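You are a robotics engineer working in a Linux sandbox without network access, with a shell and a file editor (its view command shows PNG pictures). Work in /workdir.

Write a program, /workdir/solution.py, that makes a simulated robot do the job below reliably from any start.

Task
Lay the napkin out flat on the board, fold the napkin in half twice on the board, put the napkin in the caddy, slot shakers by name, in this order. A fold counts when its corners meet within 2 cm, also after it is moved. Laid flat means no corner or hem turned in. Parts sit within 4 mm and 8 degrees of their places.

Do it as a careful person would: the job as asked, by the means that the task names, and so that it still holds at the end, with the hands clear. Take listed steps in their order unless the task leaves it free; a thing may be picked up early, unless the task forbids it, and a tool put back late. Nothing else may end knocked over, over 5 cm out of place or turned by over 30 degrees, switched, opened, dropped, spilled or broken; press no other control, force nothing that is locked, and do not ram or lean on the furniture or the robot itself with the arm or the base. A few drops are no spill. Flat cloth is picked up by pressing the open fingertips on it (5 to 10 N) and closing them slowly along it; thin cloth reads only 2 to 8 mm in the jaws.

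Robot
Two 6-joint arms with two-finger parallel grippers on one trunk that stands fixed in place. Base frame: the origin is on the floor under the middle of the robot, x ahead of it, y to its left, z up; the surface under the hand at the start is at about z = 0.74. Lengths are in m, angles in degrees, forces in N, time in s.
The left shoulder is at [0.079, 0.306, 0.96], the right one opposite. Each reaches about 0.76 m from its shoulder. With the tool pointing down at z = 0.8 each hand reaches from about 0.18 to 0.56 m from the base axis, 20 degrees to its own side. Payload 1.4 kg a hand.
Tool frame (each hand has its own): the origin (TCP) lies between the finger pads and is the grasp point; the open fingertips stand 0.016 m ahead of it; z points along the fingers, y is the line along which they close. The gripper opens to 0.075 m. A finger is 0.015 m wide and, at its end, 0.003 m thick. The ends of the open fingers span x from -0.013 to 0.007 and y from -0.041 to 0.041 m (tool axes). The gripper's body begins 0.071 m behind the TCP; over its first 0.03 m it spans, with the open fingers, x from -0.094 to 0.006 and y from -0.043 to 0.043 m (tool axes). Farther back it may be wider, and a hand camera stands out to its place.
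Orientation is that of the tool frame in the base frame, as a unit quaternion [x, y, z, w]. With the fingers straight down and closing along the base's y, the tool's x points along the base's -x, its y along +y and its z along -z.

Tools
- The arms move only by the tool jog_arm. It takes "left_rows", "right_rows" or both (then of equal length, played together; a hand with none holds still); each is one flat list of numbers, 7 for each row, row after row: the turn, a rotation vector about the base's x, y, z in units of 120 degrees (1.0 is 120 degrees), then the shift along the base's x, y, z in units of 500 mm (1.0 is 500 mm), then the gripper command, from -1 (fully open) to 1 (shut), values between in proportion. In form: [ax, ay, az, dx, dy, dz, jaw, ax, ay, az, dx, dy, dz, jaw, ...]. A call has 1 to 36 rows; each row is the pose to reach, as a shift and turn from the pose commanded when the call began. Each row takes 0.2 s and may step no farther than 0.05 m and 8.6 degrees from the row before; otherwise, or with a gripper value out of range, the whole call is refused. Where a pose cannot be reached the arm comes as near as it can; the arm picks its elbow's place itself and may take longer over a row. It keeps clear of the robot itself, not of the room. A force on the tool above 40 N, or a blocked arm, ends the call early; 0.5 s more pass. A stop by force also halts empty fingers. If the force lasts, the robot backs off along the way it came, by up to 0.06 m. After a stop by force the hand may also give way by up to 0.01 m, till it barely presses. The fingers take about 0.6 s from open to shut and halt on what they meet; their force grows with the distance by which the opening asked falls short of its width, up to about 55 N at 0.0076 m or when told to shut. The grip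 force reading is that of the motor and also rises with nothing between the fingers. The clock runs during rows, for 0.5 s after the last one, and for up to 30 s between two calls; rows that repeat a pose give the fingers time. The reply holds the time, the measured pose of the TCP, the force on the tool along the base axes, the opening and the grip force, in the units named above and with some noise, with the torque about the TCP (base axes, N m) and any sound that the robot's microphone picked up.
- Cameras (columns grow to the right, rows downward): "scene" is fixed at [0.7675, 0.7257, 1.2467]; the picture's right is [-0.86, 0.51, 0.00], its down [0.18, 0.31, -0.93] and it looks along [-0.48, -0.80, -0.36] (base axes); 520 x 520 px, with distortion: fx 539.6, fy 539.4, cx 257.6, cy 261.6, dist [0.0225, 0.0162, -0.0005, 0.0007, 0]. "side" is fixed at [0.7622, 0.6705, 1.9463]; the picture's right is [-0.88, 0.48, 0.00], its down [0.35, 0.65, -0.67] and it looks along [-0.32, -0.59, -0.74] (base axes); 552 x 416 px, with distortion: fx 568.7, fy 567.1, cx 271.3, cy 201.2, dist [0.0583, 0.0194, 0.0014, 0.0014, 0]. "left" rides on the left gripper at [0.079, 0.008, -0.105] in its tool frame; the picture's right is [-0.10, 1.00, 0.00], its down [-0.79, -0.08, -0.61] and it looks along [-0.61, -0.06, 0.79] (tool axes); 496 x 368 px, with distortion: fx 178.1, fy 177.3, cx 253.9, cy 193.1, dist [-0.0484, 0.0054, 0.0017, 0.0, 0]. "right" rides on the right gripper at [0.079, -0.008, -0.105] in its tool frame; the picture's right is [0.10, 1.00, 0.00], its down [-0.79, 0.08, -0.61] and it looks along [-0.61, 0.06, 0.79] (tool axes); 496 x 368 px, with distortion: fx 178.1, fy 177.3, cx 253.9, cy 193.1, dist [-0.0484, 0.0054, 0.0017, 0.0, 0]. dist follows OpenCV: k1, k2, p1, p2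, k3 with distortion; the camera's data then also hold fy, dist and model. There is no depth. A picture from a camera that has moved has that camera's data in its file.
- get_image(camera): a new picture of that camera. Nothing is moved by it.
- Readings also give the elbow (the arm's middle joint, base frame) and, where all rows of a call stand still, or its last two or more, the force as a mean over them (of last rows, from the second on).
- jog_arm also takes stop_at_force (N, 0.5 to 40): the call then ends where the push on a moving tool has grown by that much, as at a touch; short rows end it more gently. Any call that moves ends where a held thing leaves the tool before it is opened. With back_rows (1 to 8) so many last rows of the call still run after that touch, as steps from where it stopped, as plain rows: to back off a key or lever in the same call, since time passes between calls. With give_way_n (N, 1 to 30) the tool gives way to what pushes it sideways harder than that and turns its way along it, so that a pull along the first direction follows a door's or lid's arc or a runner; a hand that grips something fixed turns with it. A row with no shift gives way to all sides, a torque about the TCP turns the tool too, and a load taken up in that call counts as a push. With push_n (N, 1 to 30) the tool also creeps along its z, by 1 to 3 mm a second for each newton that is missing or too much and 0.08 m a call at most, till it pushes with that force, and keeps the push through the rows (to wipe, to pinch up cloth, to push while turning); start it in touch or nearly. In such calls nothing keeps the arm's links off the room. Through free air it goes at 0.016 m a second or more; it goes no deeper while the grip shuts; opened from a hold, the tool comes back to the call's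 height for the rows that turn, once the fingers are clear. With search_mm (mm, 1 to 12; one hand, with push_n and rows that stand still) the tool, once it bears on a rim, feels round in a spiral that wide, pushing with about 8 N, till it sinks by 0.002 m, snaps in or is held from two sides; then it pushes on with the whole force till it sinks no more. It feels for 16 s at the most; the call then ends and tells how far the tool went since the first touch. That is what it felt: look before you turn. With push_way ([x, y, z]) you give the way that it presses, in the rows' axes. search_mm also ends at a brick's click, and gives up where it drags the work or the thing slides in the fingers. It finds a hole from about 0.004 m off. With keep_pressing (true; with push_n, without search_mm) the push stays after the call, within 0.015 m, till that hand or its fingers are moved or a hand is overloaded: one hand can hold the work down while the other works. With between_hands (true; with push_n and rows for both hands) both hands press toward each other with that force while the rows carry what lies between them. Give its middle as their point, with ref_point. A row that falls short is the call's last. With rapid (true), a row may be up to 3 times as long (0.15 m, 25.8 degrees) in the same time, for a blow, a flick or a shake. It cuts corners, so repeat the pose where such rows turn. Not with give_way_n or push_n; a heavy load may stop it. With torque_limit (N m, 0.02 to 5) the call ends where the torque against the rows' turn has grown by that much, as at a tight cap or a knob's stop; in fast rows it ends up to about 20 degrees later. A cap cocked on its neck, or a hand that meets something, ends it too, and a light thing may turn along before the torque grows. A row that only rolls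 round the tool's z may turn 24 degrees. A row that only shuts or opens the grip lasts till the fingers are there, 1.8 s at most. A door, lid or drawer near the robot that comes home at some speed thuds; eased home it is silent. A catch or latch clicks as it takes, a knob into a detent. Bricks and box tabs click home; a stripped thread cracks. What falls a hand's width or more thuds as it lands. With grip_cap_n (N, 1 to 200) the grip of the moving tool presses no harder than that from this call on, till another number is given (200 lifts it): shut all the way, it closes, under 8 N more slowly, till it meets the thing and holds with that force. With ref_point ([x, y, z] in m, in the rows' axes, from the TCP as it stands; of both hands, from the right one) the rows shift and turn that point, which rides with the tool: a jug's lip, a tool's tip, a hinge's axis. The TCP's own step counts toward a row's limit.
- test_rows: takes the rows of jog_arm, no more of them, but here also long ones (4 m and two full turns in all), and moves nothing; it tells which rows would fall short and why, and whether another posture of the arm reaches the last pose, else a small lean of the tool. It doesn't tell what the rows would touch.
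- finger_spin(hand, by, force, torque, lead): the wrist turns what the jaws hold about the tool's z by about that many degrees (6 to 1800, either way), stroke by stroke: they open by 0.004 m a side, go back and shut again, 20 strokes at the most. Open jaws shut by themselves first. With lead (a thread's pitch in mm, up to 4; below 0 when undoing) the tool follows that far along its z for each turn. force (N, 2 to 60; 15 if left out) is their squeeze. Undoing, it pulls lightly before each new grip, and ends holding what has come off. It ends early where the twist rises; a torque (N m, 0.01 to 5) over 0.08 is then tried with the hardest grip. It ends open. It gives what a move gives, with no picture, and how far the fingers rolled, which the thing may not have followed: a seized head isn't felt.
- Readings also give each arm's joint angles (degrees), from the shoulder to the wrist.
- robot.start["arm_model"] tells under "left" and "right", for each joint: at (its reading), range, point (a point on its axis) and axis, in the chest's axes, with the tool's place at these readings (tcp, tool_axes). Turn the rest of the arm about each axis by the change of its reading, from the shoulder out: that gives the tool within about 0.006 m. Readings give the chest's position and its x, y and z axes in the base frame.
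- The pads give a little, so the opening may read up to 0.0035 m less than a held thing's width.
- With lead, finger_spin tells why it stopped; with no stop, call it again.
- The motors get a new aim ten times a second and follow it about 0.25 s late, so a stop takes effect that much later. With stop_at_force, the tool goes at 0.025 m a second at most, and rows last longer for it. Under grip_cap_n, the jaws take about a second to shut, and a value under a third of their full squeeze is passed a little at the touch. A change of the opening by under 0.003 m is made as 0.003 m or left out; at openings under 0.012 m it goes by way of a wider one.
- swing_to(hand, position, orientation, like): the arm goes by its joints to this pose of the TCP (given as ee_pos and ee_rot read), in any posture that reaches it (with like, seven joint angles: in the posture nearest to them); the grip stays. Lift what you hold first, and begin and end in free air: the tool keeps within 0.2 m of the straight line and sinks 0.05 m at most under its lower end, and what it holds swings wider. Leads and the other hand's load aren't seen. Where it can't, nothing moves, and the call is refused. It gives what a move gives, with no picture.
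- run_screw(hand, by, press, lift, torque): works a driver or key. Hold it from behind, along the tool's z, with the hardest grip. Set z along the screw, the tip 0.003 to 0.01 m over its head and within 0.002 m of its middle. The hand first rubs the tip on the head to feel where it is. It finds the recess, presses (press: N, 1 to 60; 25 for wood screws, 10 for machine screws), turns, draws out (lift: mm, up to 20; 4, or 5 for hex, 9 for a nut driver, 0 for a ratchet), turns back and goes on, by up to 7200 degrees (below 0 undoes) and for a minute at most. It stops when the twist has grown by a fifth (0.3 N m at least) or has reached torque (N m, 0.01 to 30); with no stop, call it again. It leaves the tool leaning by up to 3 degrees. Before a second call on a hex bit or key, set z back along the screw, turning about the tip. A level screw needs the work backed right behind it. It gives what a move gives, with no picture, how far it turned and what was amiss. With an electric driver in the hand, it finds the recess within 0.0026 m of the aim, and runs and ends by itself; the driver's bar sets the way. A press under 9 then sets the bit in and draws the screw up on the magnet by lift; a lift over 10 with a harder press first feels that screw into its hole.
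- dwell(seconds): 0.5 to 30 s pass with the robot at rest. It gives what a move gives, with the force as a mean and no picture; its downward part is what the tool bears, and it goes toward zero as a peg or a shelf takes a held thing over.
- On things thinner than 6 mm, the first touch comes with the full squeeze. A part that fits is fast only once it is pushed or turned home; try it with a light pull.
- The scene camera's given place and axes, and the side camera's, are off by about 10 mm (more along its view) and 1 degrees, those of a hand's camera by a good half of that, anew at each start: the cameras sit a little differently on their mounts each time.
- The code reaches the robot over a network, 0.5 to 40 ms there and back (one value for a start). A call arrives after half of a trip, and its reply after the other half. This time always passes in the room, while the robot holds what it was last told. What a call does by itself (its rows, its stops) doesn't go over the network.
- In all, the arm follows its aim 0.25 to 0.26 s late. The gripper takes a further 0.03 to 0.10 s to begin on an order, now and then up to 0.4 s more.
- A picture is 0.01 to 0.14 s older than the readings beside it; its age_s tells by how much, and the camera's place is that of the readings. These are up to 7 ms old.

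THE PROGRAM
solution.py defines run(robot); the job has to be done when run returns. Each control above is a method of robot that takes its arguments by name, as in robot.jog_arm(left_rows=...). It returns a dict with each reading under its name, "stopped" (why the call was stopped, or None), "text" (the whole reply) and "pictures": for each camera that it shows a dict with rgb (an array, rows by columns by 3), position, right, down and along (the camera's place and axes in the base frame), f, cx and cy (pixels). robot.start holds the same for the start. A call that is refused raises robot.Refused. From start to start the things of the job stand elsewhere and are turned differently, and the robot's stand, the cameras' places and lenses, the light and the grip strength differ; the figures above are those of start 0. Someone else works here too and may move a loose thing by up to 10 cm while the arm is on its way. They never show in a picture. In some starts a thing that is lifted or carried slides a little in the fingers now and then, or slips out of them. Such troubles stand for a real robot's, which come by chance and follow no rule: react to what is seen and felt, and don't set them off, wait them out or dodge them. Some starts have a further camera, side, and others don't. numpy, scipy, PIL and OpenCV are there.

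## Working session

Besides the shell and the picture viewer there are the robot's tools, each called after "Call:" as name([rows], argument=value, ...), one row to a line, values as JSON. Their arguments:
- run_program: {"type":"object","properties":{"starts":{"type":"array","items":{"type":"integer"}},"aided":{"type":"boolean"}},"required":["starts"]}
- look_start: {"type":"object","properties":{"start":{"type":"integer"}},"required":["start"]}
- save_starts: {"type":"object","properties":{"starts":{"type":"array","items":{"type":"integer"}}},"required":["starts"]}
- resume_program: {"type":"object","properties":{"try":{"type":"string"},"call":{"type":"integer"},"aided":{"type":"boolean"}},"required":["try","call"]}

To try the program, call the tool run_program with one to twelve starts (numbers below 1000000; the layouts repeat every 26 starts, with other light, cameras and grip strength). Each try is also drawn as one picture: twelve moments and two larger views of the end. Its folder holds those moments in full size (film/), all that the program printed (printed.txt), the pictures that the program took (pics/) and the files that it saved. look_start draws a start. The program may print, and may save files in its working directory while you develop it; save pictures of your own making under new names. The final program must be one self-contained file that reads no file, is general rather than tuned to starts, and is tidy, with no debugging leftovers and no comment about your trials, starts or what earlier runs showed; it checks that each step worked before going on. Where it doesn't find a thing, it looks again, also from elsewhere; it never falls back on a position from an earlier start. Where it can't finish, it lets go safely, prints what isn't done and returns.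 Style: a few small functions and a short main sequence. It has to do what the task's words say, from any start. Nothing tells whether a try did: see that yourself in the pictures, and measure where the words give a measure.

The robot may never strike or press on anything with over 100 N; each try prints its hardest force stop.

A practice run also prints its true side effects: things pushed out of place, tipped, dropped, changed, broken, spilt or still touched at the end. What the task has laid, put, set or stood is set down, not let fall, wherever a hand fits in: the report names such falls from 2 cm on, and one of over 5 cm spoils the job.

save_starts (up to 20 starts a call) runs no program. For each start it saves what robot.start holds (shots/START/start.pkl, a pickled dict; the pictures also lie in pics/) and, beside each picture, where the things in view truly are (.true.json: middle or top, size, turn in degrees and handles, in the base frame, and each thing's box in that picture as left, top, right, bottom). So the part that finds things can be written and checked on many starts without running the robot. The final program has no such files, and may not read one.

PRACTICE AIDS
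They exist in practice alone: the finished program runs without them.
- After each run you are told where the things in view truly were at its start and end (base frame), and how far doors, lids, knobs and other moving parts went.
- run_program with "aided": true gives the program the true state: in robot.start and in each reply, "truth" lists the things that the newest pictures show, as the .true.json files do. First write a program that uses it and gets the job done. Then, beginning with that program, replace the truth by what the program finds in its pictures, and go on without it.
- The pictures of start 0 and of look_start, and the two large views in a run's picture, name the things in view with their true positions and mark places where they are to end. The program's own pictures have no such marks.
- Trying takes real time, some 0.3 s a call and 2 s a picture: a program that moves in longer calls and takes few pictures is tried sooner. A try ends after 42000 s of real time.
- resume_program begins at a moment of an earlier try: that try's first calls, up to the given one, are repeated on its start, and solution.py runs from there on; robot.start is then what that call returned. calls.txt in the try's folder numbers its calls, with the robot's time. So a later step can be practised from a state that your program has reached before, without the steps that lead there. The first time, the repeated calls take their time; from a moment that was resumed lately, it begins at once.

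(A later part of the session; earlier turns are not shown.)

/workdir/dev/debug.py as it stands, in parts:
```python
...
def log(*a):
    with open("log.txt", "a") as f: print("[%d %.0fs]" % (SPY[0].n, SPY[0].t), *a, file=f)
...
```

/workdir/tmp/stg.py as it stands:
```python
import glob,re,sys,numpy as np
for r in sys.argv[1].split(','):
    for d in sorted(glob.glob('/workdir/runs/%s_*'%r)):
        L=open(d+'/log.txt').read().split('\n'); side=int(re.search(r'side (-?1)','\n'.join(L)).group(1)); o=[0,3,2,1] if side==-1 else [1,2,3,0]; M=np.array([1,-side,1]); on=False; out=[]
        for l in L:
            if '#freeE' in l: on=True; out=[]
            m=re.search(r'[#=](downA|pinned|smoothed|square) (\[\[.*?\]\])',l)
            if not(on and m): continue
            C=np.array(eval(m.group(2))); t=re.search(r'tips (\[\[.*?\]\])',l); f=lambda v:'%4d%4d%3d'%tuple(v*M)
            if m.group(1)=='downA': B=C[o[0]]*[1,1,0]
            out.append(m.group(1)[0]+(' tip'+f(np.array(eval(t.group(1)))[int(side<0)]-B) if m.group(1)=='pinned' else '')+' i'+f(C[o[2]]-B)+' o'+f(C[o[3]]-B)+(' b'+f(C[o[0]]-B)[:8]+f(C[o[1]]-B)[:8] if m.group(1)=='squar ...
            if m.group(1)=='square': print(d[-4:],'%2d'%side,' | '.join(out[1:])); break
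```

```bash
cd /workdir; ls runs/125_start3377 | tail -30; ls runs/125_start3377/pics | tail -5; grep -n "taken\|astray\|found\|pressed\|unslotted\|cap \[" runs/125_start3356/log.txt | cut -c1-200; echo; grep -n "taken\|astray\|found\|pressed\|unslotted" runs/125_start3366/log.txt | cut -c1-200; cat tmp/capv.py
```

```text
s241_first_fold.png
s243_pstraight.png
s250_strip.png
s263_pheldA.png
s265_peek.png
s266_peek.png
s273_again.png
s288_again.png
s307_pheldA.png
s309_peek.png
s310_peek.png
s315_peek.png
s327_pheldE.png
s330_ptop2.png
s331_top2.png
s332_peek.png
s335_pmid.png
s336_peek.png
s339_plow.png
s343_peek.png
s344_pfreeE.png
s348_pdownA.png
s349_downA.png
s351_ppinned.png
s353_psmoothed.png
s359_square.png
s374_swivelled.png
s391_pheldC.png
s393_pcarried.png
solution.py
431_scene.png
435_right.json
435_right.png
437_right.json
437_right.png
25:[101 153s] astray [18, -8, 0]
88:[230 311s] found [([318, 403, 826], np.float64(1.0)), ([419, 375, 826], np.float64(1.0)), ([486, 453, 826], np.float64(1.0)), ([598, 432, 826], np.float64(1.0)), ([627, 345, 826], np.float64(1.0))]
89:[235 316s]   cap [ -0.5   0.  -10. ] 0.816
90:[242 324s] taken left 0 chili 0.035 [  0.4  -0.  -12. ]
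93:[255 342s]   cap [-0.5  2.   0. ] 0.838
94:[262 350s] taken right 27 chili 0.0326 [ -7.1  -0.  -11.9]
99:[272 362s]   pressed 23.0 true ('chi', [136, 44, 68], 2) F [0.6, -0.2, 3.1]
103:[280 369s]   pressed 22.3 true ('chi', [137, 44, 68], 1) F [1.5, 0.5, 3.7]
110:[294 380s]   pressed 21.8 true ('chi', [129, 42, 68], 1) F [-1.4, 1.2, 3.7]
117:[309 393s]   pressed -1.8 true ('chi', [134, 47, 44], 0) F [3.4, -0.8, 3.3]
118:[318 403s]   cap [  5.    0.5 -10. ] 0.816
119:[325 411s] taken left 0 garlic 0.0348 [ -1.   -0.  -12.7]
122:[339 429s]   cap [1.  3.5 0. ] 0.838
123:[346 437s] taken right 27 garlic 0.0326 [ -6.5  -0.  -10.7]
131:[363 454s]   pressed 19.3 true ('gar', [130, -48, 68], 3) F [9.6, -0.5, 2.5]
137:[375 464s]   pressed 17.2 true ('gar', [132, -49, 67], 4) F [2.0, -0.4, 3.7]
138:[377 466s]   pressed 12.8 true ('gar', [138, -51, 64], 11) F [1.3, 0.3, 2.4]
139:[386 476s]   cap [ 1.5 -2.   0. ] 0.826
140:[393 484s] taken left 0 fennel 0.035 [ -0.8  -0.  -10.7]
143:[405 501s]   cap [ 3. -1.  0.] 0.838
144:[412 509s] taken right 27 fennel 0.0341 [ -5.3  -0.  -12.2]
150:[425 523s]   pressed -2.0 true ('fen', [133, -99, 45], 2) F [-0.2, 0.3, 1.2]
151:[434 532s]   cap [ 2. -3.  0.] 0.826
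152:[441 540s] taken left 21 basil 0.0348 [-2.7 -0.  -9.2]
155:[455 560s]   cap [1.5 4.  0. ] 0.838
156:[462 568s] taken right 24 basil 0.0348 [ -7.1  -0.  -12.2]
161:[472 580s]   pressed -0.3 true ('bas', [134, -2, 45], 5) F [7.8, 0.8, 1.4]
162:[480 589s]   cap [ 0.5 -4.   0. ] 0.826
163:[486 596s] taken left 24 cheese 0.035 [ -4.3  -0.  -10.2]
166:[500 615s]   cap [-0.5  4.   0. ] 0.838
167:[507 623s] taken right 27 cheese 0.0343 [ -6.9  -0.  -12.3]
170:[510 628s] astray [388, 8, 762]
171:[514 634s] found [([387, -1, 826], np.float64(1.0))]
173:[519 640s]   cap [-4.  4. 12.] 0.838
174:[526 648s] taken right 27 cheese 0.0343 [ -5.3  -0.  -11.2]
181:[537 660s]   pressed 2.7 true ('che', [135, 96, 48], 4) F [0.0, 0.0, 0.5]
182:[544 667s] unslotted ['garlic']
192:[564 705s] found []
193:[568 713s] unslotted ['garlic']

19:[79 112s] astray [25, 22, 0]
91:[224 283s] found [([345, 137, 826], np.float64(1.0)), ([497, 172, 826], np.float64(1.0)), ([475, 68, 826], np.float64(1.0)), ([642, 86, 826], np.float64(1.0)), ([713, 159, 768], np.float64(0.0))]
94:[236 299s] taken left 12 chili 0.0347 [ -2.6  -0.  -12.7]
97:[256 324s] taken right 36 chili 0.0347 [ -9.7  -0.  -10.4]
102:[266 336s]   pressed 11.6 true ('chi', [132, 49, 55], 4) F [2.3, -1.2, 0.1]
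103:[268 338s]   pressed 0.8 true ('chi', [134, 48, 45], 3) F [-0.3, -0.4, 3.3]
107:[284 355s] taken left 12 fennel 0.0347 [ -2.9  -0.  -14.5]
110:[305 381s] taken right 54 fennel 0.034 [-11.4  -0.   -7.6]
116:[318 396s]   pressed 0.5 true ('fen', [134, -98, 44], 0) F [-1.5, 1.0, -0.2]
119:[334 413s] taken left 12 garlic 0.0347 [ -2.8  -0.  -13.8]
122:[352 436s] taken right 48 garlic 0.0343 [-9.9 -0.  -8.5]
127:[363 449s]   pressed 1.0 true ('gar', [134, -48, 44], 1) F [-1.8, 0.7, 1.3]
130:[372 459s] taken left 39 None 0.0574 False
132:[372 459s] astray [650, 83, 762]
136:[393 492s] astray [427, -79, 762]
138:[397 496s] found [([421, -73, 826], np.float64(1.0))]
140:[406 507s] taken right 42 basil 0.0347 [-8.6 -0.  -9.3]
145:[417 520s]   pressed 0.9 true ('bas', [135, -1, 44], 0) F [-0.7, -0.5, 0.4]
148:[425 529s] found [([703, 70, 768], np.float64(0.0))]
153:[446 564s] astray [430, -139, 762]
154:[450 569s] found [([421, -140, 826], np.float64(1.0))]
156:[462 581s] taken right 33 cheese 0.035 [ -8.   -0.  -10.7]
170:[480 598s]   pressed 1.6 true ('che', [133, 98, 45], 3) F [-2.8, 0.2, -0.6]
171:[488 606s] unslotted ['garlic', 'fennel']
182:[504 643s] found [([703, -696, 768], np.float64(0.0))]
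185:[517 668s] astray [653, -679, 762]
188:[521 672s] found [([675, -563, 768], np.float64(0.0)), ([715, -675, 768], np.float64(0.0))]
190:[523 679s] astray [614, -521, 762]
193:[536 699s] astray [661, -685, 762]
196:[541 704s] found [([719, -673, 768], np.float64(0.0))]
199:[554 729s] astray [653, -677, 762]
import sys,pickle,glob,numpy as np,cv2
sys.path.insert(0,'/workdir')
import importlib.util
import subprocess
subprocess.run("cd /workdir; python3 tmp/strip.py tmp/plain.py",shell=True)
spec=importlib.util.spec_from_file_location("P","/workdir/tmp/plain.py"); P=importlib.util.module_from_spec(spec); spec.loader.exec_module(P)
def load(f):
    d=pickle.load(open(f,'rb')); v=P.View.__new__(P.View); v.__dict__.update(d['view'],rgb=d['view']['rgb'].astype(np.float32),free=d['view']['free'].astype(np.float32)); d['v']=v; return d
if __name__=="__main__":
    ims=[]
    for a in sys.argv[1:]:
        r,s,c=a.split(':'); d=load('/workdir/runs/%s_start%s/v%03d.pkl'%(r,s,int(c))); v=d['v']
        im=np.clip(v.rgb,0,255).astype(np.uint8)[...,::-1].copy()
        im[v.free<0.5]=(im[v.free<0.5]*0.6+[60,0,0]).astype(np.uint8)
        for t in d['truth']:
            if t['name'].endswith('shaker'):
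                p=np.array(t['centre'])+[0,0,0.038]; u=v.project(p).astype(int); cv2.circle(im,tuple(int(k) for k in u),2,(0,255,0),-1); print(a,t['name'],t['centre'],t['tilt'])
        ims.append(im)
    while len(ims)%3: ims.append(ims[0]*0)
    cv2.imwrite('/workdir/tmp/m.png',np.vstack([np.hstack(ims[i:i+3]) for i in range(0,len(ims),3)]))
```

```bash
cd /workdir; ls runs/125_start3377/*.pkl | tail -3; ls runs/125_start3366/*.pkl | sed 's/.*\///' | tr '\n' ' '; ls runs/125_start3356/*.pkl | sed 's/.*\///' | tr '\n' ' '; python3 tmp/capv.py 125:3377:397 125:3377:399 125:3366:486 125:3366:488 125:3356:542 125:3356:544 | cut -c1-100
```

```text
runs/125_start3377/k343_peek.pkl
runs/125_start3377/k359_square.pkl
runs/125_start3377/k374_swivelled.pkl
calls.pkl cp021.pkl cp033.pkl cp047.pkl cp060.pkl cp079.pkl cp082.pkl cp090.pkl cp099.pkl cp113.pkl cp128.pkl cp134.pkl cp151.pkl cp155.pkl cp162.pkl cp178.pkl cp191.pkl cp236.pkl cp256.pkl cp284.pkl cp305.pkl cp334.pkl cp352.pkl cp372.pkl cp406.pkl cp462.pkl k021_start.pkl k033_draw_corner.pkl k047_draw_corner.pkl k060_draw_corner.pkl k079_first_fold.pkl k082_first_fold.pkl k090_first_fold.pkl k099_strip.pkl k113_again.pkl k128_peek.pkl k134_peek.pkl k151_peek.pkl k155_peek.pkl k162_peek.pkl k178_square.pkl k191_swivelled.pkl v218.pkl v220.pkl v222.pkl v224.pkl v227.pkl v229.pkl v247.pkl v249.pkl v260.pkl v262.pkl v264.pkl v275.pkl v277.pkl v296.pkl v298.pkl v310.pkl v312.pkl v314.pkl v316.pkl v325.pkl v327.pkl v346.pkl v348.pkl v357.pkl v359.pkl v361.pkl v370.pkl v372.pkl v375.pkl v393.pkl v395.pkl v397.pkl v400.pkl v402.pkl v411.pkl v413.pkl v415.pkl v423.pkl v425.pkl v427.pkl v446.pkl v448.pkl v450.pkl v453.pkl v455.pkl v467.pkl v469.pkl v471.pkl v473.pkl v475.pkl v477.pkl v486.pkl v488.pkl v490.pkl v492.pkl v494.pkl v496.pkl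 v498.pkl v500.pkl v502.pkl v504.pkl v506.pkl v519.pkl v521.pkl v523.pkl v525.pkl v539.pkl v541.pkl v543.pkl calls.pkl cp021.pkl cp033.pkl cp047.pkl cp061.pkl cp075.pkl cp087.pkl cp101.pkl cp104.pkl cp112.pkl cp122.pkl cp139.pkl cp145.pkl cp161.pkl cp165.pkl cp172.pkl cp187.pkl cp201.pkl cp242.pkl cp262.pkl cp325.pkl cp346.pkl cp393.pkl cp412.pkl cp441.pkl cp462.pkl cp486.pkl cp507.pkl cp526.pkl k021_start.pkl k033_draw_corner.pkl k047_draw_corner.pkl k061_draw_corner.pkl k075_draw_corner.pkl k087_draw_corner.pkl k101_first_fold.pkl k104_first_fold.pkl k112_first_fold.pkl k122_strip.pkl k139_peek.pkl k145_peek.pkl k161_peek.pkl k165_peek.pkl k172_peek.pkl k187_square.pkl k201_swivelled.pkl v224.pkl v226.pkl v228.pkl v230.pkl v233.pkl v235.pkl v253.pkl v255.pkl v266.pkl v268.pkl v270.pkl v274.pkl v276.pkl v278.pkl v282.pkl v284.pkl v286.pkl v288.pkl v290.pkl v292.pkl v296.pkl v298.pkl v300.pkl v302.pkl v304.pkl v306.pkl v316.pkl v318.pkl v337.pkl v339.pkl v350.pkl v352.pkl v354.pkl v356.pkl v358.pkl v360.pkl v365.pkl v367.pkl v369.pkl v371.pkl v373.pkl v384.pkl v386.pkl v403.pkl v405.pkl v417.pkl v419.pkl v421.pkl v423.pkl v432.pkl v434.pkl v453.pkl v455.pkl v466.pkl v468.pkl v470.pkl v478.pkl v480.pkl v498.pkl v500.pkl v512.pkl v514.pkl v517.pkl v519.pkl v531.pkl v533.pkl v535.pkl v542.pkl v544.pkl v546.pkl v548.pkl v550.pkl v552.pkl v554.pkl v556.pkl v558.pkl v560.pkl v562.pkl v564.pkl v566.pkl v568.pkl undefined set()
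unused []
Traceback (most recent call last):
  File "/workdir/tmp/capv.py", line 12, in <module>
    r,s,c=a.split(':'); d=load('/workdir/runs/%s_start%s/v%03d.pkl'%(r,s,int(c))); v=d['v']
                          ~~~~^^^^^^^^^^^^^^^^^^^^^^^^^^^^^^^^^^^^^^^^^^^^^^^^^^^
  File "/workdir/tmp/capv.py", line 8, in load
    d=pickle.load(open(f,'rb')); v=P.View.__new__(P.View); v.__dict__.update(d['view'],rgb=d['view']['rgb'].astype(np.float32),free=d['view']['free'].astype(np.float32)); d['v']=v; return d
                  ~~~~^^^^^^^^
FileNotFoundError: [Errno 2] No such file or directory: '/workdir/runs/125_start3377/v397.pkl'
```

```bash
cd /workdir; python3 tmp/capv.py 125:3366:486 125:3366:488 125:3366:372 125:3356:542 125:3356:544 125:3356:373 | cut -c1-100 | head -14; python3 - <<'P'
import cv2,numpy as np
m=cv2.imread('/workdir/tmp/m.png')
a=[cv2.imread('/workdir/runs/125_start3377/pics/%s.png'%n) for n in('435_right','437_right')]
s=cv2.resize(cv2.imread('/workdir/runs/125_start3377/pics/431_scene.png'),(496,368))
cv2.imwrite('/workdir/tmp/m.png',np.vstack([m,np.hstack(a+[s])]))
P
```

```text
125:3366:486 cheese shaker [0.624, -0.473, 0.784] 0
125:3366:486 chili shaker [0.625, -0.522, 0.784] 0
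125:3366:486 basil shaker [0.624, -0.571, 0.784] 0
125:3366:486 garlic shaker [0.623, -0.62, 0.784] 0
125:3366:486 fennel shaker [0.623, -0.668, 0.784] 0
125:3366:488 cheese shaker [0.624, -0.473, 0.784] 0
125:3366:488 chili shaker [0.625, -0.522, 0.784] 0
125:3366:488 basil shaker [0.624, -0.571, 0.784] 0
125:3366:488 garlic shaker [0.623, -0.62, 0.784] 0
125:3366:488 fennel shaker [0.623, -0.668, 0.784] 0
125:3366:372 cheese shaker [0.634, 0.085, 0.788] 0
125:3366:372 chili shaker [0.625, -0.522, 0.784] 0
125:3366:372 basil shaker [0.643, 0.159, 0.788] 0
125:3366:372 garlic shaker [0.624, -0.618, 0.784] 0undefined set()
unused []
```

View /workdir/tmp/m.png

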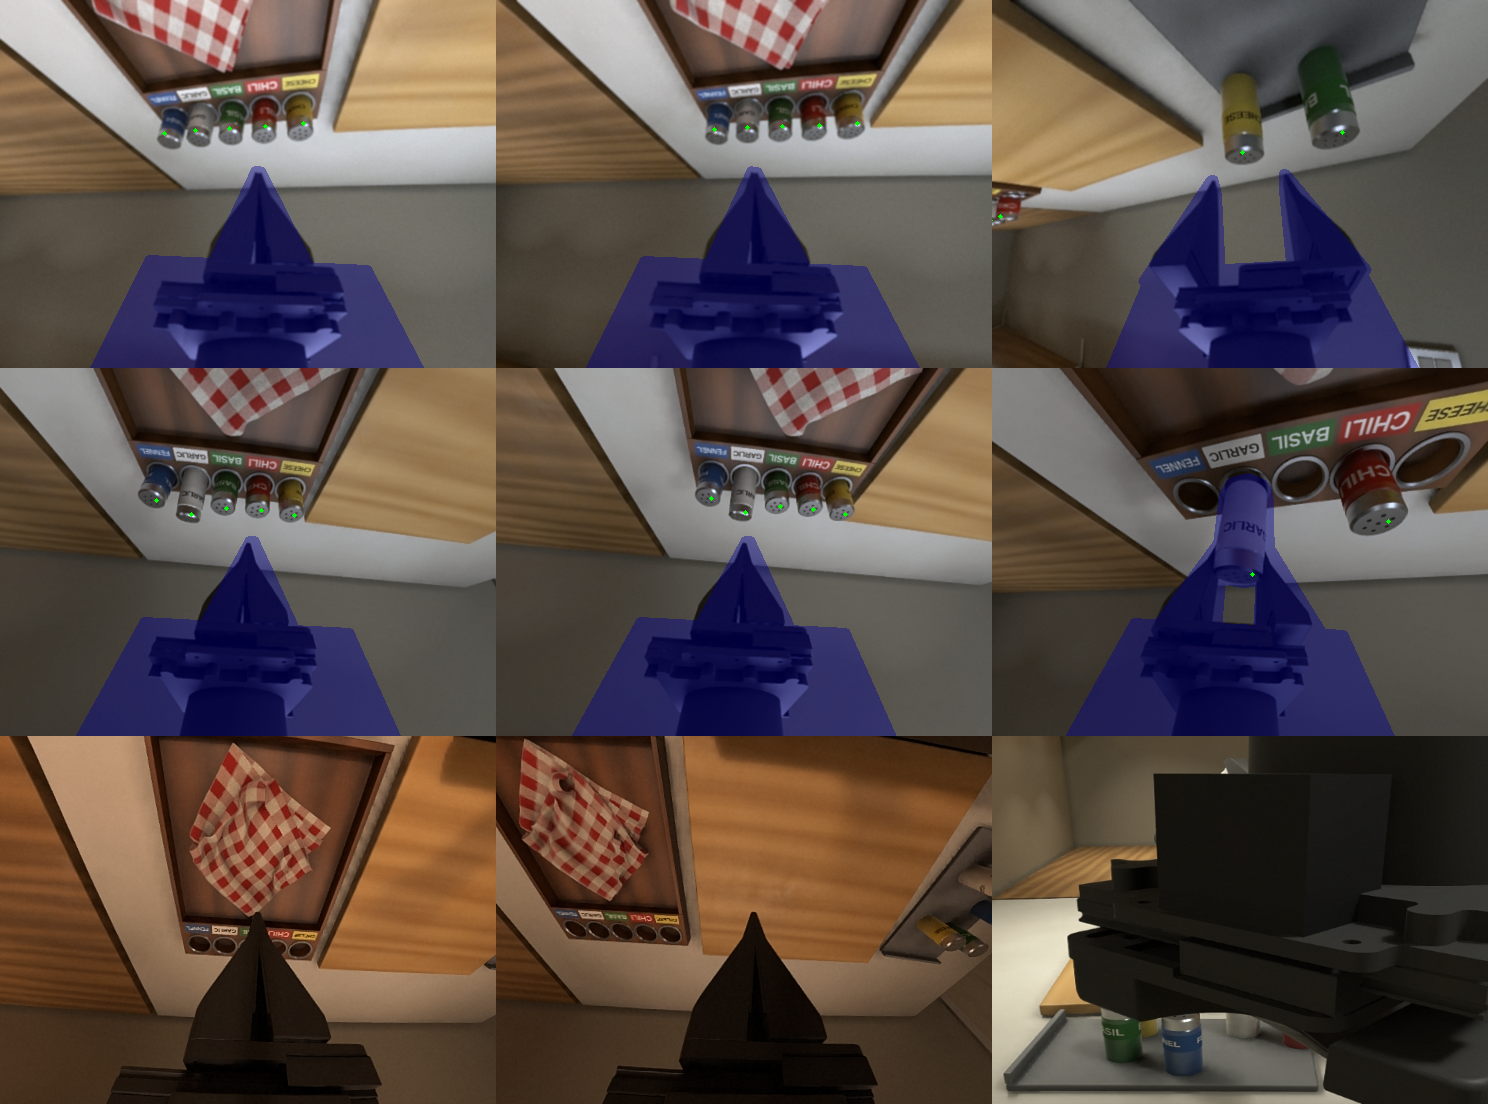

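```bash
cd /workdir; python3 tmp/stg.py 123,124,125; cat parts/20_view.py | sed -n 1,120p
```

```text
3302 -1 p tip  10  22  4 i  11  22  6 o  10  23  8 | s i   1  21  5 o   8  21  5 | s i  -4  18  6 o   0  20 10 b   4   6  22   8
3303 -1 p tip  19  12  9 i  20  16  5 o  25  29  3 | s i  21  22 15 o  33  35  2 | s i   9  15 18 o  26  31 13 b   3   3   3  14
3304  1 p tip  19  15 10 i  19  20 10 o  21  17  8 | s i  15  25 14 o  21  15 18 | s i  -4  -7 10 o  -9 -11 14 b  -1   0  -2  10
3306 -1 p tip  15  23  6 i  11  26  2 o  16  25 15 | s i  14  32  2 o  14  25 14 | s i   9  23  8 o   6  17 19 b   0   6   9  16
3311  1 p tip  22  14  6 i  27  10 21 o  23  14 16 | s i  16   8 22 o  21  12 21 | s i   9   2 18 o  13   9 24 b   4   6  10  13
3314 -1 p tip  38 -19  7 i  11 -27 13 o  40 -17  8 | s i  11 -28  3 o  41 -16 13 | s i  13 -28 12 o  31 -19 14 b   3   3  27  -7
3317 -1 p tip  11  21  7 i  19  17 15 o  18  26  3 | s i   9   6 13 o  24  33  2 | s i   0  -1  3 o  17  26 15 b   3   5  21  12
3321  1 p tip  35  16 28 i  46   2 28 o  43   6 28 | s i  37 -26  6 o  30  -6 16 | s i  37 -26  6 o  30  -7 16 b   0   0  11  28
3328 -1 p tip  31  17  6 i  21  27 21 o  33  15  8 | s i  20  34 16 o  33  17  6 | s i  -1 -11 18 o  23   6 13 b   2   2  17   0
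3329 -1 p tip  18  16  8 i  19  20 14 o  22  16  3 | s i   5   4 16 o  26  19 13 | s i  -5   2 11 o  19  16 17 b   2   2   4   7
3331 -1 p tip  25  17  5 i  29  14  5 o  26  17  6 | s i  37  -3 20 o  31  17 11 | s i  38 -18 15 o  30  14 23 b   5   6  -8  20
3332 -1 p tip  15  25 10 i  13  26 11 o  14  25 11 | s i   3  16 17 o  16  27  8 | s i  -2   7 12 o   7  19 10 b   1   2  12   6
3333  1 p tip  22  18  5 i 100  74  2 o  22  18 11 | s i 105  78  2 o  27  23  9 | s i 105  78  2 o  13  12 13 b   4   8   1  16
3334 -1 p tip  20  66  7 i 199  59 10 o  14  71 12 | s i 200  55 10 o  17  79 11 | s i 200  55 10 o  -2  57  8 b   0   6   7  19
3335 -1 p tip  23  13 21 i  27   1 30 o  22  11 24 | s i   2 -11 13 o  13   0 15 | s i   2 -11 13 o  13   0 15 b   0   0  13   4
3337  1 p tip  28  15  7 i  28  19 22 o  27  19 11 | s i  23  13 25 o  31  19 13 | s i   4   4  9 o   6  20 19 b   3   3   9  10
3340 -1 p tip  40  15 25 i  34  20 31 o  46  11 26 | s i  18   4 13 o  34  10 20 | s i  18   5 12 o  33   7 18 b   1   1  20   0
3341 -1 p tip   9  24  6 i  95  86  2 o  19  29  2 | s i  95  87  2 o  22  35  2 | s i  95  87  2 o  15  30 12 b   0   2  31   4
3342  1 p tip  22  21 10 i  22  23 18 o  23  22 13 | s i   4  15 12 o  18  19 19 | s i   1   3 11 o   2  -1 16 b   1   2   5   9
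3350 -1 p tip  27  16  9 i  30  15  6 o  28  16  8 | s i  13   1 28 o  22  17 11 | s i   1  -8 21 o  17  10 14 b   2   2   9  10
3354 -1 p tip   9  20  7 i  15  18  9 o  16  25  3 | s i  11   6 16 o  20  31  2 | s i   2  -3 14 o  13  23 16 b   2   2   7  14
3355 -1 p tip  18   8 13 i  15  20 36 o  22   8 20 | s i  19  13 22 o  15   3  8 | s i   9   7 30 o  12   0 12 b   2   3  17  -1
3356  1 p tip  17  13  8 i  23  11 20 o  21  14  4 | s i  12   7  8 o  15  16 13 | s i   6   7  7 o   1   3 14 b   5   6  14   5
3357 -1 p tip  20   8  6 i  13  17 15 o  20   8  9 | s i  13  11 12 o  22  11  7 | s i   2   7  8 o  14   6  8 b   4   8  10   9
3360 -1 p tip  23  46  6 i  31  40 21 o  26  47  9 | s i  15  30 31 o  27  51  7 | s i -13  31  6 o  20  45  9 b   4   7  15  10
3363  1 p tip  24   8 14 i  24  15 30 o  28   7 22 | s i  13   2 16 o  18   3  4 | s i   5  -8 22 o  10   2 17 b   0   2   8  12
3366 -1 p tip  31  14  8 i  27  20 24 o  35  12  8 | s i   9   7 13 o  35  12 11 | s i   4   5 10 o  27  12 12 b   3   3   9   6
3368  1 p tip  21  19  7 i  23  20 22 o  27  15 15 | s i  25  19 22 o  31  19 14 | s i  -2   8  1 o   0  10  9 b   6   7   8  14
3373  1 p tip  42   2 30 i  37  -3 39 o  36  -5 43 | s i  22 -36 12 o  26 -36 19 | s i  22 -36 12 o  26 -36 19 b   0   0  -1   5
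3377 -1 p tip  -1  90  7 i  -1  93 11 o   3  92 12 | s i -10  77 32 o   6  96 14 | s i -32  57 14 o  -9  79 15 b   1   3  -7  20


# ---------------------------------------------------------------- pictures

def sample(image, uv):
    uv = np.asarray(uv, np.float32)
    flat = uv if uv.ndim == 3 else uv.reshape(-1, 1, 2)
    values = cv2.remap(image, flat, None, cv2.INTER_LINEAR, borderMode=cv2.BORDER_CONSTANT)
    return values.reshape(uv.shape[:-1] + image.shape[2:])


def tones(rgb):
    """Brightness, and the logs of red over green and of green over blue."""
    logs = np.log(np.maximum(rgb, 0) + 4)
    return rgb.max(-1), logs[..., 0] - logs[..., 1], logs[..., 1] - logs[..., 2]


def is_board(rgb):
    value, red, yellow = tones(rgb)
    return (value > 45) & (yellow > 0.14) & (red > 0.06) & (red < 0.08 + 0.75 * yellow)


def is_caddy(rgb):
    value, red, yellow = tones(rgb)
    return (value > 15) & (red > 0.15) & (yellow > 0.04) & (red > 0.08 + 0.75 * yellow)


def is_check(rgb):
    """The red and pink squares of the napkin."""
    value, red, yellow = tones(rgb)
    return (value > 30) & (red > 0.22) & (yellow < 0.04 + 0.1 * red)


def is_table(rgb):
    value, red, yellow = tones(rgb)
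    return (value > 55) & (np.abs(red) < 0.11) & (np.abs(yellow) < 0.14)


class View:
    """A picture and the pose of the camera that took it."""

    def __init__(self, picture):
        self.rgb = picture["rgb"].astype(np.float32)
        self.focal = np.array([picture["f"], picture.get("fy", picture["f"])])
        self.centre = np.array([picture["cx"], picture["cy"]])
        self.dist = np.array(picture.get("dist", np.zeros(5)), float)
        axes = np.transpose([picture["right"], picture["down"], picture["along"]])
        self.pose = pose(picture["position"], Rotation.from_matrix(axes).as_matrix())
        self.free = np.ones(self.rgb.shape[:2], np.float32)

    @property
    def place(self):
        return self.pose[:3, 3]

    def project(self, points, T=None):
        T = self.pose if T is None else T
        local = (np.asarray(points) - T[:3, 3]) @ T[:3, :3]
        x, y = np.moveaxis(local[..., :2] / np.maximum(local[..., 2:], 1e-3), -1, 0)
        k1, k2, p1, p2, k3 = self.dist
        r = np.minimum(x * x + y * y, 5)
        scale = 1 + r * (k1 + r * (k2 + r * k3))
        bent = [x * scale + 2 * p1 * x * y + p2 * (r + 2 * x * x), y * scale + p1 * (r + 2 * y * y) + 2 * p2 * x * y]
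        return np.stack(bent, -1) * self.focal + self.centre

    def colours(self, points):
        """The colour at each point, and whether the point is in free view."""
        uv = self.project(points)
        return sample(self.rgb, uv), (sample(self.free, uv) > 0.99) & self.faces(points)

    def faces(self, points):
        """Whether the points lie in front of the camera and clear of the robot's platform."""
        rays = np.asarray(points) - self.place
        passing = self.place[0] + rays[..., 0] * np.clip((PLATFORM_EDGE[2] - self.place[2]) / rays[..., 2], 0, 1)
        return (rays @ self.pose[:3, 2] > 0.03) & (passing > PLATFORM_EDGE[0])

    def hide(self, points, margin=3):
        """Marks the hull of these points as covered."""
        hull = cv2.convexHull(np.clip(self.project(points), -2000, 2000).astype(np.int32))
        cv2.fillConvexPoly(self.free, hull, 0)
        cv2.polylines(self.free, [hull], True, 0, 2 * margin)

    def hide_gripper(self, tool, opening, margin=3):
        for side in (-1, 1):
            inner = opening / 2
            tip = [[x, side * (inner + y), 0.016] for x in (-0.013, 0.006) for y in (0, 0.003)]
            root = [[x, side * (inner + y), -0.071] for x in (-0.094, 0.006) for y in (0, 0.024)]
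            self.hide(apply(tool, tip + root), margin)
        body = [[x, y, z] for x in (-0.094, 0.006) for y in (-0.05, 0.05) for z in (-0.066, -0.13)]
        self.hide(apply(tool, body), margin)


class Grid:
    """A level raster on which pictures are laid out as seen from above; rows run along x, columns along y."""

    def __init__(self, middle, size, step):
        self.step = step
        self.origin = np.asarray(middle[:2]) - np.asarray(size[:2]) / 2
        self.shape = tuple(np.round(np.asarray(size[:2]) / step).astype(int) + 1)
        self.xy = self.place(np.stack(np.indices(self.shape), -1))

    def place(self, cell):
        return self.origin + np.asarray(cell) * self.step

    def cell(self, xy):
        return (np.asarray(xy)[..., :2] - self.origin) / self.step

    def picture(self, view, z):
        return view.colours(np.dstack([self.xy, np.full(self.shape, z)]))

    def peak(self, score):
        return self.place(np.unravel_index(np.argmax(score), self.shape))


def white_of(view):
    """The colour cast of a camera, taken from the pale table top."""
    rgb, seen = Grid((0.5, 0), (0.5, 1.6), 0.01).picture(view, TABLE_Z)
    value, red, yellow = tones(rgb)
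    rgb = rgb[seen & (value < 250) & (np.abs(red - 0.05) < 0.2) & (np.abs(yellow - 0.08) < 0.25)]
    if len(rgb) < 20:
        return np.ones(3, np.float32)
```

```bash
cd /workdir; for d in runs/12[2-5]_*; do grep -h "pressed\|taken" $d/log.txt | awk -v d=${d#runs/} '/pressed/{p=p" "$4"/"$9$10} /taken/{if(p!="")print d,p; p=""} END{if(p!="")print d,p}'; done | tr -d '],)' | awk '{printf "%s | ", $0; if(NR%3==0)print ""}' | cut -c1-250; cat exp/base.py | head -150
```

```text
124_start3328  3.5/442 | 124_start3328  22.3/664 23.8/674 2.3/453 | 124_start3328  0.9/440 | 
124_start3328  20.9/643 23.7/674 1.3/454 | 124_start3329  6.4/453 6.0/452 | 124_start3329  0.4/453 | 
124_start3329  -0.3/441 | 124_start3329  9.2/543 -0.4/454 | 124_start3329  -0.3/453 | 
124_start3331  2.1/463 | 124_start3331  0.4/453 | 124_start3331  3.0/474 | 
124_start3331  -0.9/440 | 124_start3331  2.6/470 | 124_start3332  34.9/681 34.7/681 35.0/680 34.5/680 34.3/680 | 
124_start3332  3.8/481 | 124_start3332  3.4/463 | 124_start3332  0.7/440 | 
124_start3332  0.8/450 | 124_start3332  -1.5/441 | 124_start3333  3.1/440 | 
124_start3333  1.5/454 | 124_start3333  -4.3/441 | 124_start3333  9.7/540 9.0/540 | 
124_start3333  0.0/441 | 124_start3334  9.9/562 -2.9/442 | 124_start3334  10.5/454 8.8/441 | 
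124_start3335  0.8/441 | 124_start3335  1.3/450 | 124_start3335  0.0/440 | 
124_start3335  7.3/510 7.0/510 | 124_start3335  -0.8/440 | 124_start3337  4.9/473 | 
124_start3337  1.3/453 | 124_start3337  0.2/441 | 124_start3337  9.9/542 0.2/453 | 
124_start3337  6.0/503 0.4/453 | 124_start3340  0.4/441 | 124_start3340  5.3/494 1.4/453 | 
124_start3340  1.1/451 | 124_start3340  0.3/440 | 124_start3340  0.2/440 | 
124_start3341  1.3/452 | 124_start3341  -0.0/440 | 124_start3341  1.3/453 | 
124_start3341  0.3/453 | 124_start3341  25.7/682 25.2/681 1.7/440 | 124_start3342  -3.0/440 | 
124_start3342  -2.2/440 | 124_start3342  7.0/440 5.9/440 | 124_start3342  -2.0/441 | 
124_start3342  24.4/684 23.6/676 22.4/676 1.9/467 | 124_start3350  -0.6/441 | 124_start3350  0.2/441 | 
124_start3350  1.5/454 | 124_start3350  -0.5/453 | 124_start3350  3.1/484 | 
125_start3354  4.1/442 | 125_start3354  1.3/453 | 125_start3354  2.4/441 | 
125_start3354  4.1/470 | 125_start3354  0.7/451 | 125_start3355  0.5/453 | 
125_start3355  0.0/441 | 125_start3355  2.7/474 | 125_start3355  -0.5/441 | 
125_start3355  17.1/633 -1.6/453 | 125_start3356  23.0/682 22.3/681 21.8/681 -1.8/440 | 125_start3356  19.3/683 17.2/674 12.8/6411 | 
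125_start3356  -2.0/452 | 125_start3356  -0.3/455 | 125_start3356  2.7/484 | 
125_start3357  0.7/440 | 125_start3357  1.7/453 | 125_start3357  1.9/453 | 
125_start3357  -0.8/440 | 125_start3357  4.1/452 | 125_start3359  26.9/680 26.7/681 4.8/441 | 
125_start3359  2.6/453 | 125_start3359  2.0/441 | 125_start3359  9.3/530 5.0/490 | 
125_start3359  23.1/650 26.2/681 4.6/461 | 125_start3360  7.2/514 -0.2/454 | 125_start3360  -0.4/441 | 
125_start3360  3.2/473 | 125_start3360  0.5/453 | 125_start3360  3.8/481 | 
125_start3363  1.4/453 | 125_start3363  22.8/673 13.2/583 0.1/453 | 125_start3363  0.2/440 | 
125_start3363  6.6/523 -0.8/453 | 125_start3363  0.8/453 | 125_start3366  11.6/554 0.8/453 | 
125_start3366  0.5/440 | 125_start3366  1.0/441 | 125_start3366  0.9/440 | 
125_start3366  1.6/453 | 125_start3367  0.3/452 | 125_start3367  0.5/441 | 
125_start3367  0.9/453 | 125_start3367  0.6/453 | 125_start3367  -0.9/441 | 
125_start3368  -2.9/441 | 125_start3368  -3.0/442 | 125_start3368  -2.9/440 | 
125_start3368  -2.8/451 | 125_start3368  1.0/480 | 125_start3373  0.1/453 | 
125_start3373  0.5/453 | 125_start3373  1.9/454 | 125_start3373  4.1/463 | 
125_start3373  3.5/452 | 
X, Y = np.eye(3)[:2]
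START = int(os.getcwd().split("start")[-1].split("_")[0]) if "start" in os.getcwd() else 0
def state(rig, tag, cams=()):
    for c in cams or ("scene",):
        im = SPY[0].get_image(camera=c)["pictures"][c]["rgb"]
        if cams: cv2.imwrite("s%03d_%s_%s.png" % (SPY[0].n, tag, c), im[..., ::-1])
    C = truth("napkin", "own_corners"); B = truth("board", "top")
    d = lambda i, j: int(round(1000 * np.linalg.norm(C[i] - C[j])))
    log("@" + tag, ((C - B) * 1000).round().astype(int).tolist(), "sides", [d(0, 1), d(1, 2), d(2, 3), d(3, 0)], "diag", [d(0, 2), d(1, 3)],
        "open", truth("napkin", "lies_open"), "top", int(1000 * (truth("napkin", "top_z") - BOARD_Z)))
    return C
def resumed(robot, run, k):
    import glob
    return restore(robot, sorted(glob.glob("/workdir/runs/%s_start%d/cp*.pkl" % (run, START)))[k], START)[0]
def variant():
    L = open("/workdir/tmp/queue.txt").read().split("\n"); open("/workdir/tmp/queue.txt", "w").write("\n".join(L[1:]))
    log("variant", L[0]); return eval("dict(" + L[0] + ")")
def spread(C):
    return int(1000 * max(np.linalg.norm(a - b) for a in C for b in C))

def truth_now(rig):
    SPY[0].get_image(camera="scene"); return truth("napkin", "own_corners")
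def pairs(rig, tag):
    """corners relative to the board, in the order far-left, near-left, near-right, far-right of the flat napkin"""
    C = truth_now(rig)[[1, 2, 3, 0]]; D = ((C - board_top(rig)[:3, 3]) * 1000).round().astype(int)
    log("#" + tag, D.tolist(), "L", (D[0] - D[1]).tolist(), "R", (D[3] - D[2]).tolist(), "spread", spread(C)); return C
```

```bash
cd /workdir; cat > tmp/stg2.py <<'P'
import glob,re,sys,numpy as np
for r in sys.argv[1].split(','):
    for d in sorted(glob.glob('/workdir/runs/%s_*'%r)):
        L=open(d+'/log.txt').read().split('\n'); side=int(re.search(r'side (-?1)','\n'.join(L)).group(1)); o=[0,3,2,1] if side==-1 else [1,2,3,0]; M=np.array([1,-side,1]); out=[]; lower=None
        for l in L:
            m=re.search(r' lower (\[.*?\]) (\[.*?\])',l)
            if m: lower=(np.array(eval(m.group(1))),np.array(eval(m.group(2))))
            m=re.search(r'[#=](freeE|downA|pinned|square) (\[\[.*?\]\])',l)
            if not m: continue
            C=np.array(eval(m.group(2))); t=re.search(r'tips (\[\[.*?\]\])',l); f=lambda v:'%4d%4d%3d'%tuple(v*M)
            k=m.group(1)
            if k=='freeE':
                B=C[o[0]]*[1,1,0]; out=['B'+f(B)[:8],'second'+f(C[o[1]]-B)[:8],'seen'+f(lower[0]+lower[1]-B)[:8],'prev'+f(lower[0]-B)[:8]]
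            if k in('freeE','downA','pinned'): out.append(k+f(np.array(eval(t.group(1)))[int(side<0)]-B)+' B'+f(C[o[0]]-B)[:8])
            if k=='square' and out: print(d[-4:],'L%2d'%(int(d[-4:])%26),'%2d'%side,' '.join(out)); break
P
python3 tmp/stg2.py 123,124,125; grep -n "def probe" -A12 exp/*.py | grep -v "^exp/[a-q]" | head -40; sed -n 1,60p exp/wrap.py | cut -c1-200
```

```text
--
exp/r9.py:12:def probe_shaker(*a): pass
--
exp/s1.py:3:def probe_shaker(rig, hand, tag):
exp/s1.py-4-    if HELD[0] and SPY[0].truth and LYING[0]:
exp/s1.py-5-        snap2("q" + tag, hand); t = [t for t in SPY[0].truth if t["name"].startswith(HELD[0])]
exp/s1.py-6-        if t: log("  " + tag, HELD[0], mm(apply(np.linalg.inv(rig.tool(hand)), truth(t[0]["name"]))), "z", t[0]["centre"][2], "tilt", t[0].get("tilt"), "tip", mm(rig.tip(hand)), "gap", rig.gap(hand), rig.reading[hand + "_contact_force"])
exp/s1.py-7-_best_lying = best_lying
exp/s1.py-8-def best_lying(views, middle, reach, name, step, avoided=()):
exp/s1.py-9-    found = _best_lying(views, middle, reach, name, step, avoided)
exp/s1.py-10-    t = [t for t in SPY[0].truth if t["name"].startswith(name)]
exp/s1.py-11-    if t and t[0].get("tilt", 0) > 60:
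exp/s1.py-12-        c = truth(t[0]["name"]); log("  truly", mm(c), t[0]["yaw"] + 90, t[0]["tilt"])
exp/s1.py-13-        if (found is None or np.linalg.norm((middle_of(found) - c)[:2]) > 0.03) and np.linalg.norm((c - middle)[:2]) < reach and all(np.linalg.norm((c - p)[:2]) > 0.08 for p in avoided):
exp/s1.py-14-            log("  LYING MISSED"); axis = direction(t[0]["yaw"] + 90); found = Shaker(c + 0.038 * axis, axis, [name])
exp/s1.py-15-    return found
--
exp/wrap.py:50:def probe(tag):
exp/wrap.py-51-    rig = RIG[0]; snap2("p" + tag); C = truth("napkin", "own_corners"); B = board_top(rig)[:3, 3]
exp/wrap.py-52-    log("#" + tag, ((C - B) * 1000).round().astype(int).tolist(), "tips", [((rig.tip(h) - B) * 1000).round().astype(int).tolist() for h in HANDS], [rig.gap(h) for h in HANDS]); return C
exp/wrap.py-53-def result(rig, tag):
exp/wrap.py-54-    C = truth_now(rig); D = ((C - board_top(rig)[:3, 3]) * 1000).round().astype(int)
exp/wrap.py-55-    order = min(([0, 1, 2, 3], [0, 3, 1, 2], [0, 2, 1, 3]), key=lambda o: np.linalg.norm(D[o[0]] - D[o[1]]) + np.linalg.norm(D[o[2]] - D[o[3]]))
exp/wrap.py-56-    log("=" + tag, D.tolist(), "pairs", [(D[order[k]] - D[order[k + 1]]).tolist() for k in (0, 2)], "spread", spread(C), "open", truth("napkin", "lies_open"), "top", int(1000 * (truth("napkin", "top_z") - BOARD_Z)))
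exp/wrap.py-57-
exp/wrap.py-58-def shaker_truth(rig):
exp/wrap.py-59-    SPY[0].get_image(camera="scene"); return {t["name"].split()[0]: t for t in SPY[0].truth if t["name"].endswith("shaker")}
exp/wrap.py-60-def in_caddy(p):
exp/wrap.py-61-    c = [t for t in SPY[0].truth + SPY[0].start.get("truth", []) if t["name"] == "caddy"][0]; o = np.array(c["top"]) + [0.036, 0, -0.006] if "top" in c else np.array(c["centre"]) - [0, 0, 0.015]
exp/wrap.py-62-    return np.array(p) - o
AID = [True]
def note(rig, tag, views, napkin=None, point=None):
    C = None
    line = ""
    if SPY[0].truth:
        C = truth("napkin", "own_corners"); B = board_top(rig)[:3, 3]
        err = [int(1000 * np.linalg.norm((C - p)[:, :2], axis=1).min()) for p in napkin.corners] if napkin else None
        line = "z%s open %.2f err %s" % (((C - B)[:, 2] * 1000).round().astype(int), truth("napkin", "lies_open"), np.array(err))
    if napkin: log("@" + tag[:6], line, "A%.2f" % napkin.area, (napkin.sides() * 1000).astype(int), "a%s" % napkin.angles().astype(int))
    pickle.dump(dict(views=[dict(v.__dict__, rgb=v.rgb.astype(np.float16), free=v.free.astype(np.uint8)) for v in views], state=rig.world.state, C=C, open=truth("napkin", "lies_open") if C is not None
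    z = BOARD_Z if point is None else point[2]
    g = Grid(board_top(rig)[:3, 3] if point is None else point, (0.44, 0.44) if point is None else (0.3, 0.3), 0.001); P = [g.picture(v, z + 0.002) for v in views]
    w = [s * (1e-6 + np.exp(-np.linalg.norm(g.xy - v.place[:2] - [0.05, 0], axis=-1) / 0.01 + 20)) for (c, s), v in zip(P, views)]
    im = np.clip(sum(c * k[..., None] for (c, s), k in zip(P, w)) / (sum(w)[..., None] + 1e-12), 0, 255).astype(np.uint8)[..., ::-1].copy()
    for c in [] if C is None else C: cv2.circle(im, tuple(int(k) for k in g.cell(c)[::-1]), 4, (0, 255, 0), 1)
    for c in napkin.corners if napkin else []: cv2.circle(im, tuple(int(k) for k in g.cell(c)[::-1]), 2, (255, 255, 0), -1)
    cv2.imwrite("s%03d_%s.png" % (SPY[0].n, tag), im[::-1, ::-1]); checkpoint(rig)
TAG = ["start"]
_nob = napkin_on_board
def napkin_on_board(rig, views):
    n = _nob(rig, views); RIG[:] = [rig]; note(rig, TAG[0], views, n); return n
_pick_up = pick_up
ROCK = []
def rocked(rig, axes): ROCK.append([round(float(a @ rig.reading[h + "_torque"]) * 100) for h, a in axes.items()] + [round(rig.reading[h + "_contact_force"][2]) for h in axes])
def pick_up(rig, pinches, *a, **k):
    ROCK[:] = []; ok = _pick_up(rig, pinches, *a, **k); log("rock", np.array(ROCK).T.tolist())
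    log("pick", ok, [(h[0], "t%d" % round(np.degrees(np.arccos(-p.pose(rig, h)[2, 2]))), ((rig.tip(h) - p.middle - p.drift * p.bite)[:2] * 1000).round().astype(int).tolist(), rig.gap(h)) for h, p in p
    return ok
def tagged(name):
    f = globals()[name]
    def g(*a, **k):
        TAG[0] = name[:11]; return f(*a, **k)
    globals()[name] = g
for name in ("draw_corners_out", "unroll_corner", "first_fold", "push_away", "second_fold"): tagged(name)

def peeked(rig, hand, seen, spot, outward, both):
    snap2("peek", hand); C = truth("napkin", "own_corners"); near = np.argsort(np.linalg.norm((C - spot)[:, :2], axis=1))[:2]
    really = (C[near, 2] - BOARD_Z).min() > 0.025
    log("peek", both, really, seen and round(1000 * (seen.farthest(outward) - spot) @ outward), mm(C[near] - rig.tip(hand)), rig.gap(hand)); return both
def closed_truly(rig):
    return round(heading_of(truth("napkin") - truth("napkin", "own_corners").mean(0)))
def mm(v): return (np.asarray(v) * 1000).round().astype(int).tolist()
def snap2(tag, cam="scene"):
    im = SPY[0].get_image(camera=cam)["pictures"][cam]
    if cam != "scene":
        return cv2.imwrite("s%03d_%s.png" % (SPY[0].n, tag), cv2.resize(im["rgb"][10:330, 94:414], (440, 440))[..., ::-1])
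    v = View(im); u = v.project(truth("napkin", "own_corners").mean(0) + 0.02 * UP).astype(int)
    a = np.pad(im["rgb"], ((120, 120), (120, 120), (0, 0)))[u[1]:u[1] + 240, u[0]:u[0] + 240]
    if a.size: cv2.imwrite("s%03d_%s.png" % (SPY[0].n, tag), cv2.resize(a, (440, 440))[..., ::-1])
def probe(tag):
    rig = RIG[0]; snap2("p" + tag); C = truth("napkin", "own_corners"); B = board_top(rig)[:3, 3]
    log("#" + tag, ((C - B) * 1000).round().astype(int).tolist(), "tips", [((rig.tip(h) - B) * 1000).round().astype(int).tolist() for h in HANDS], [rig.gap(h) for h in HANDS]); return C
def result(rig, tag):
    C = truth_now(rig); D = ((C - board_top(rig)[:3, 3]) * 1000).round().astype(int)
    order = min(([0, 1, 2, 3], [0, 3, 1, 2], [0, 2, 1, 3]), key=lambda o: np.linalg.norm(D[o[0]] - D[o[1]]) + np.linalg.norm(D[o[2]] - D[o[3]]))
    log("=" + tag, D.tolist(), "pairs", [(D[order[k]] - D[order[k + 1]]).tolist() for k in (0, 2)], "spread", spread(C), "open", truth("napkin", "lies_open"), "top", int(1000 * (truth("napkin", "top_z

def shaker_truth(rig):
    SPY[0].get_image(camera="scene"); return {t["name"].split()[0]: t for t in SPY[0].truth if t["name"].endswith("shaker")}
def in_caddy(p):Traceback (most recent call last):
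  File "/workdir/tmp/stg2.py", line 14, in <module>
    if k in('freeE','downA','pinned'): out.append(k+f(np.array(eval(t.group(1)))[int(side<0)]-B)+' B'+f(C[o[0]]-B)[:8])
                                                                                              ^
NameError: name 'B' is not defined
```

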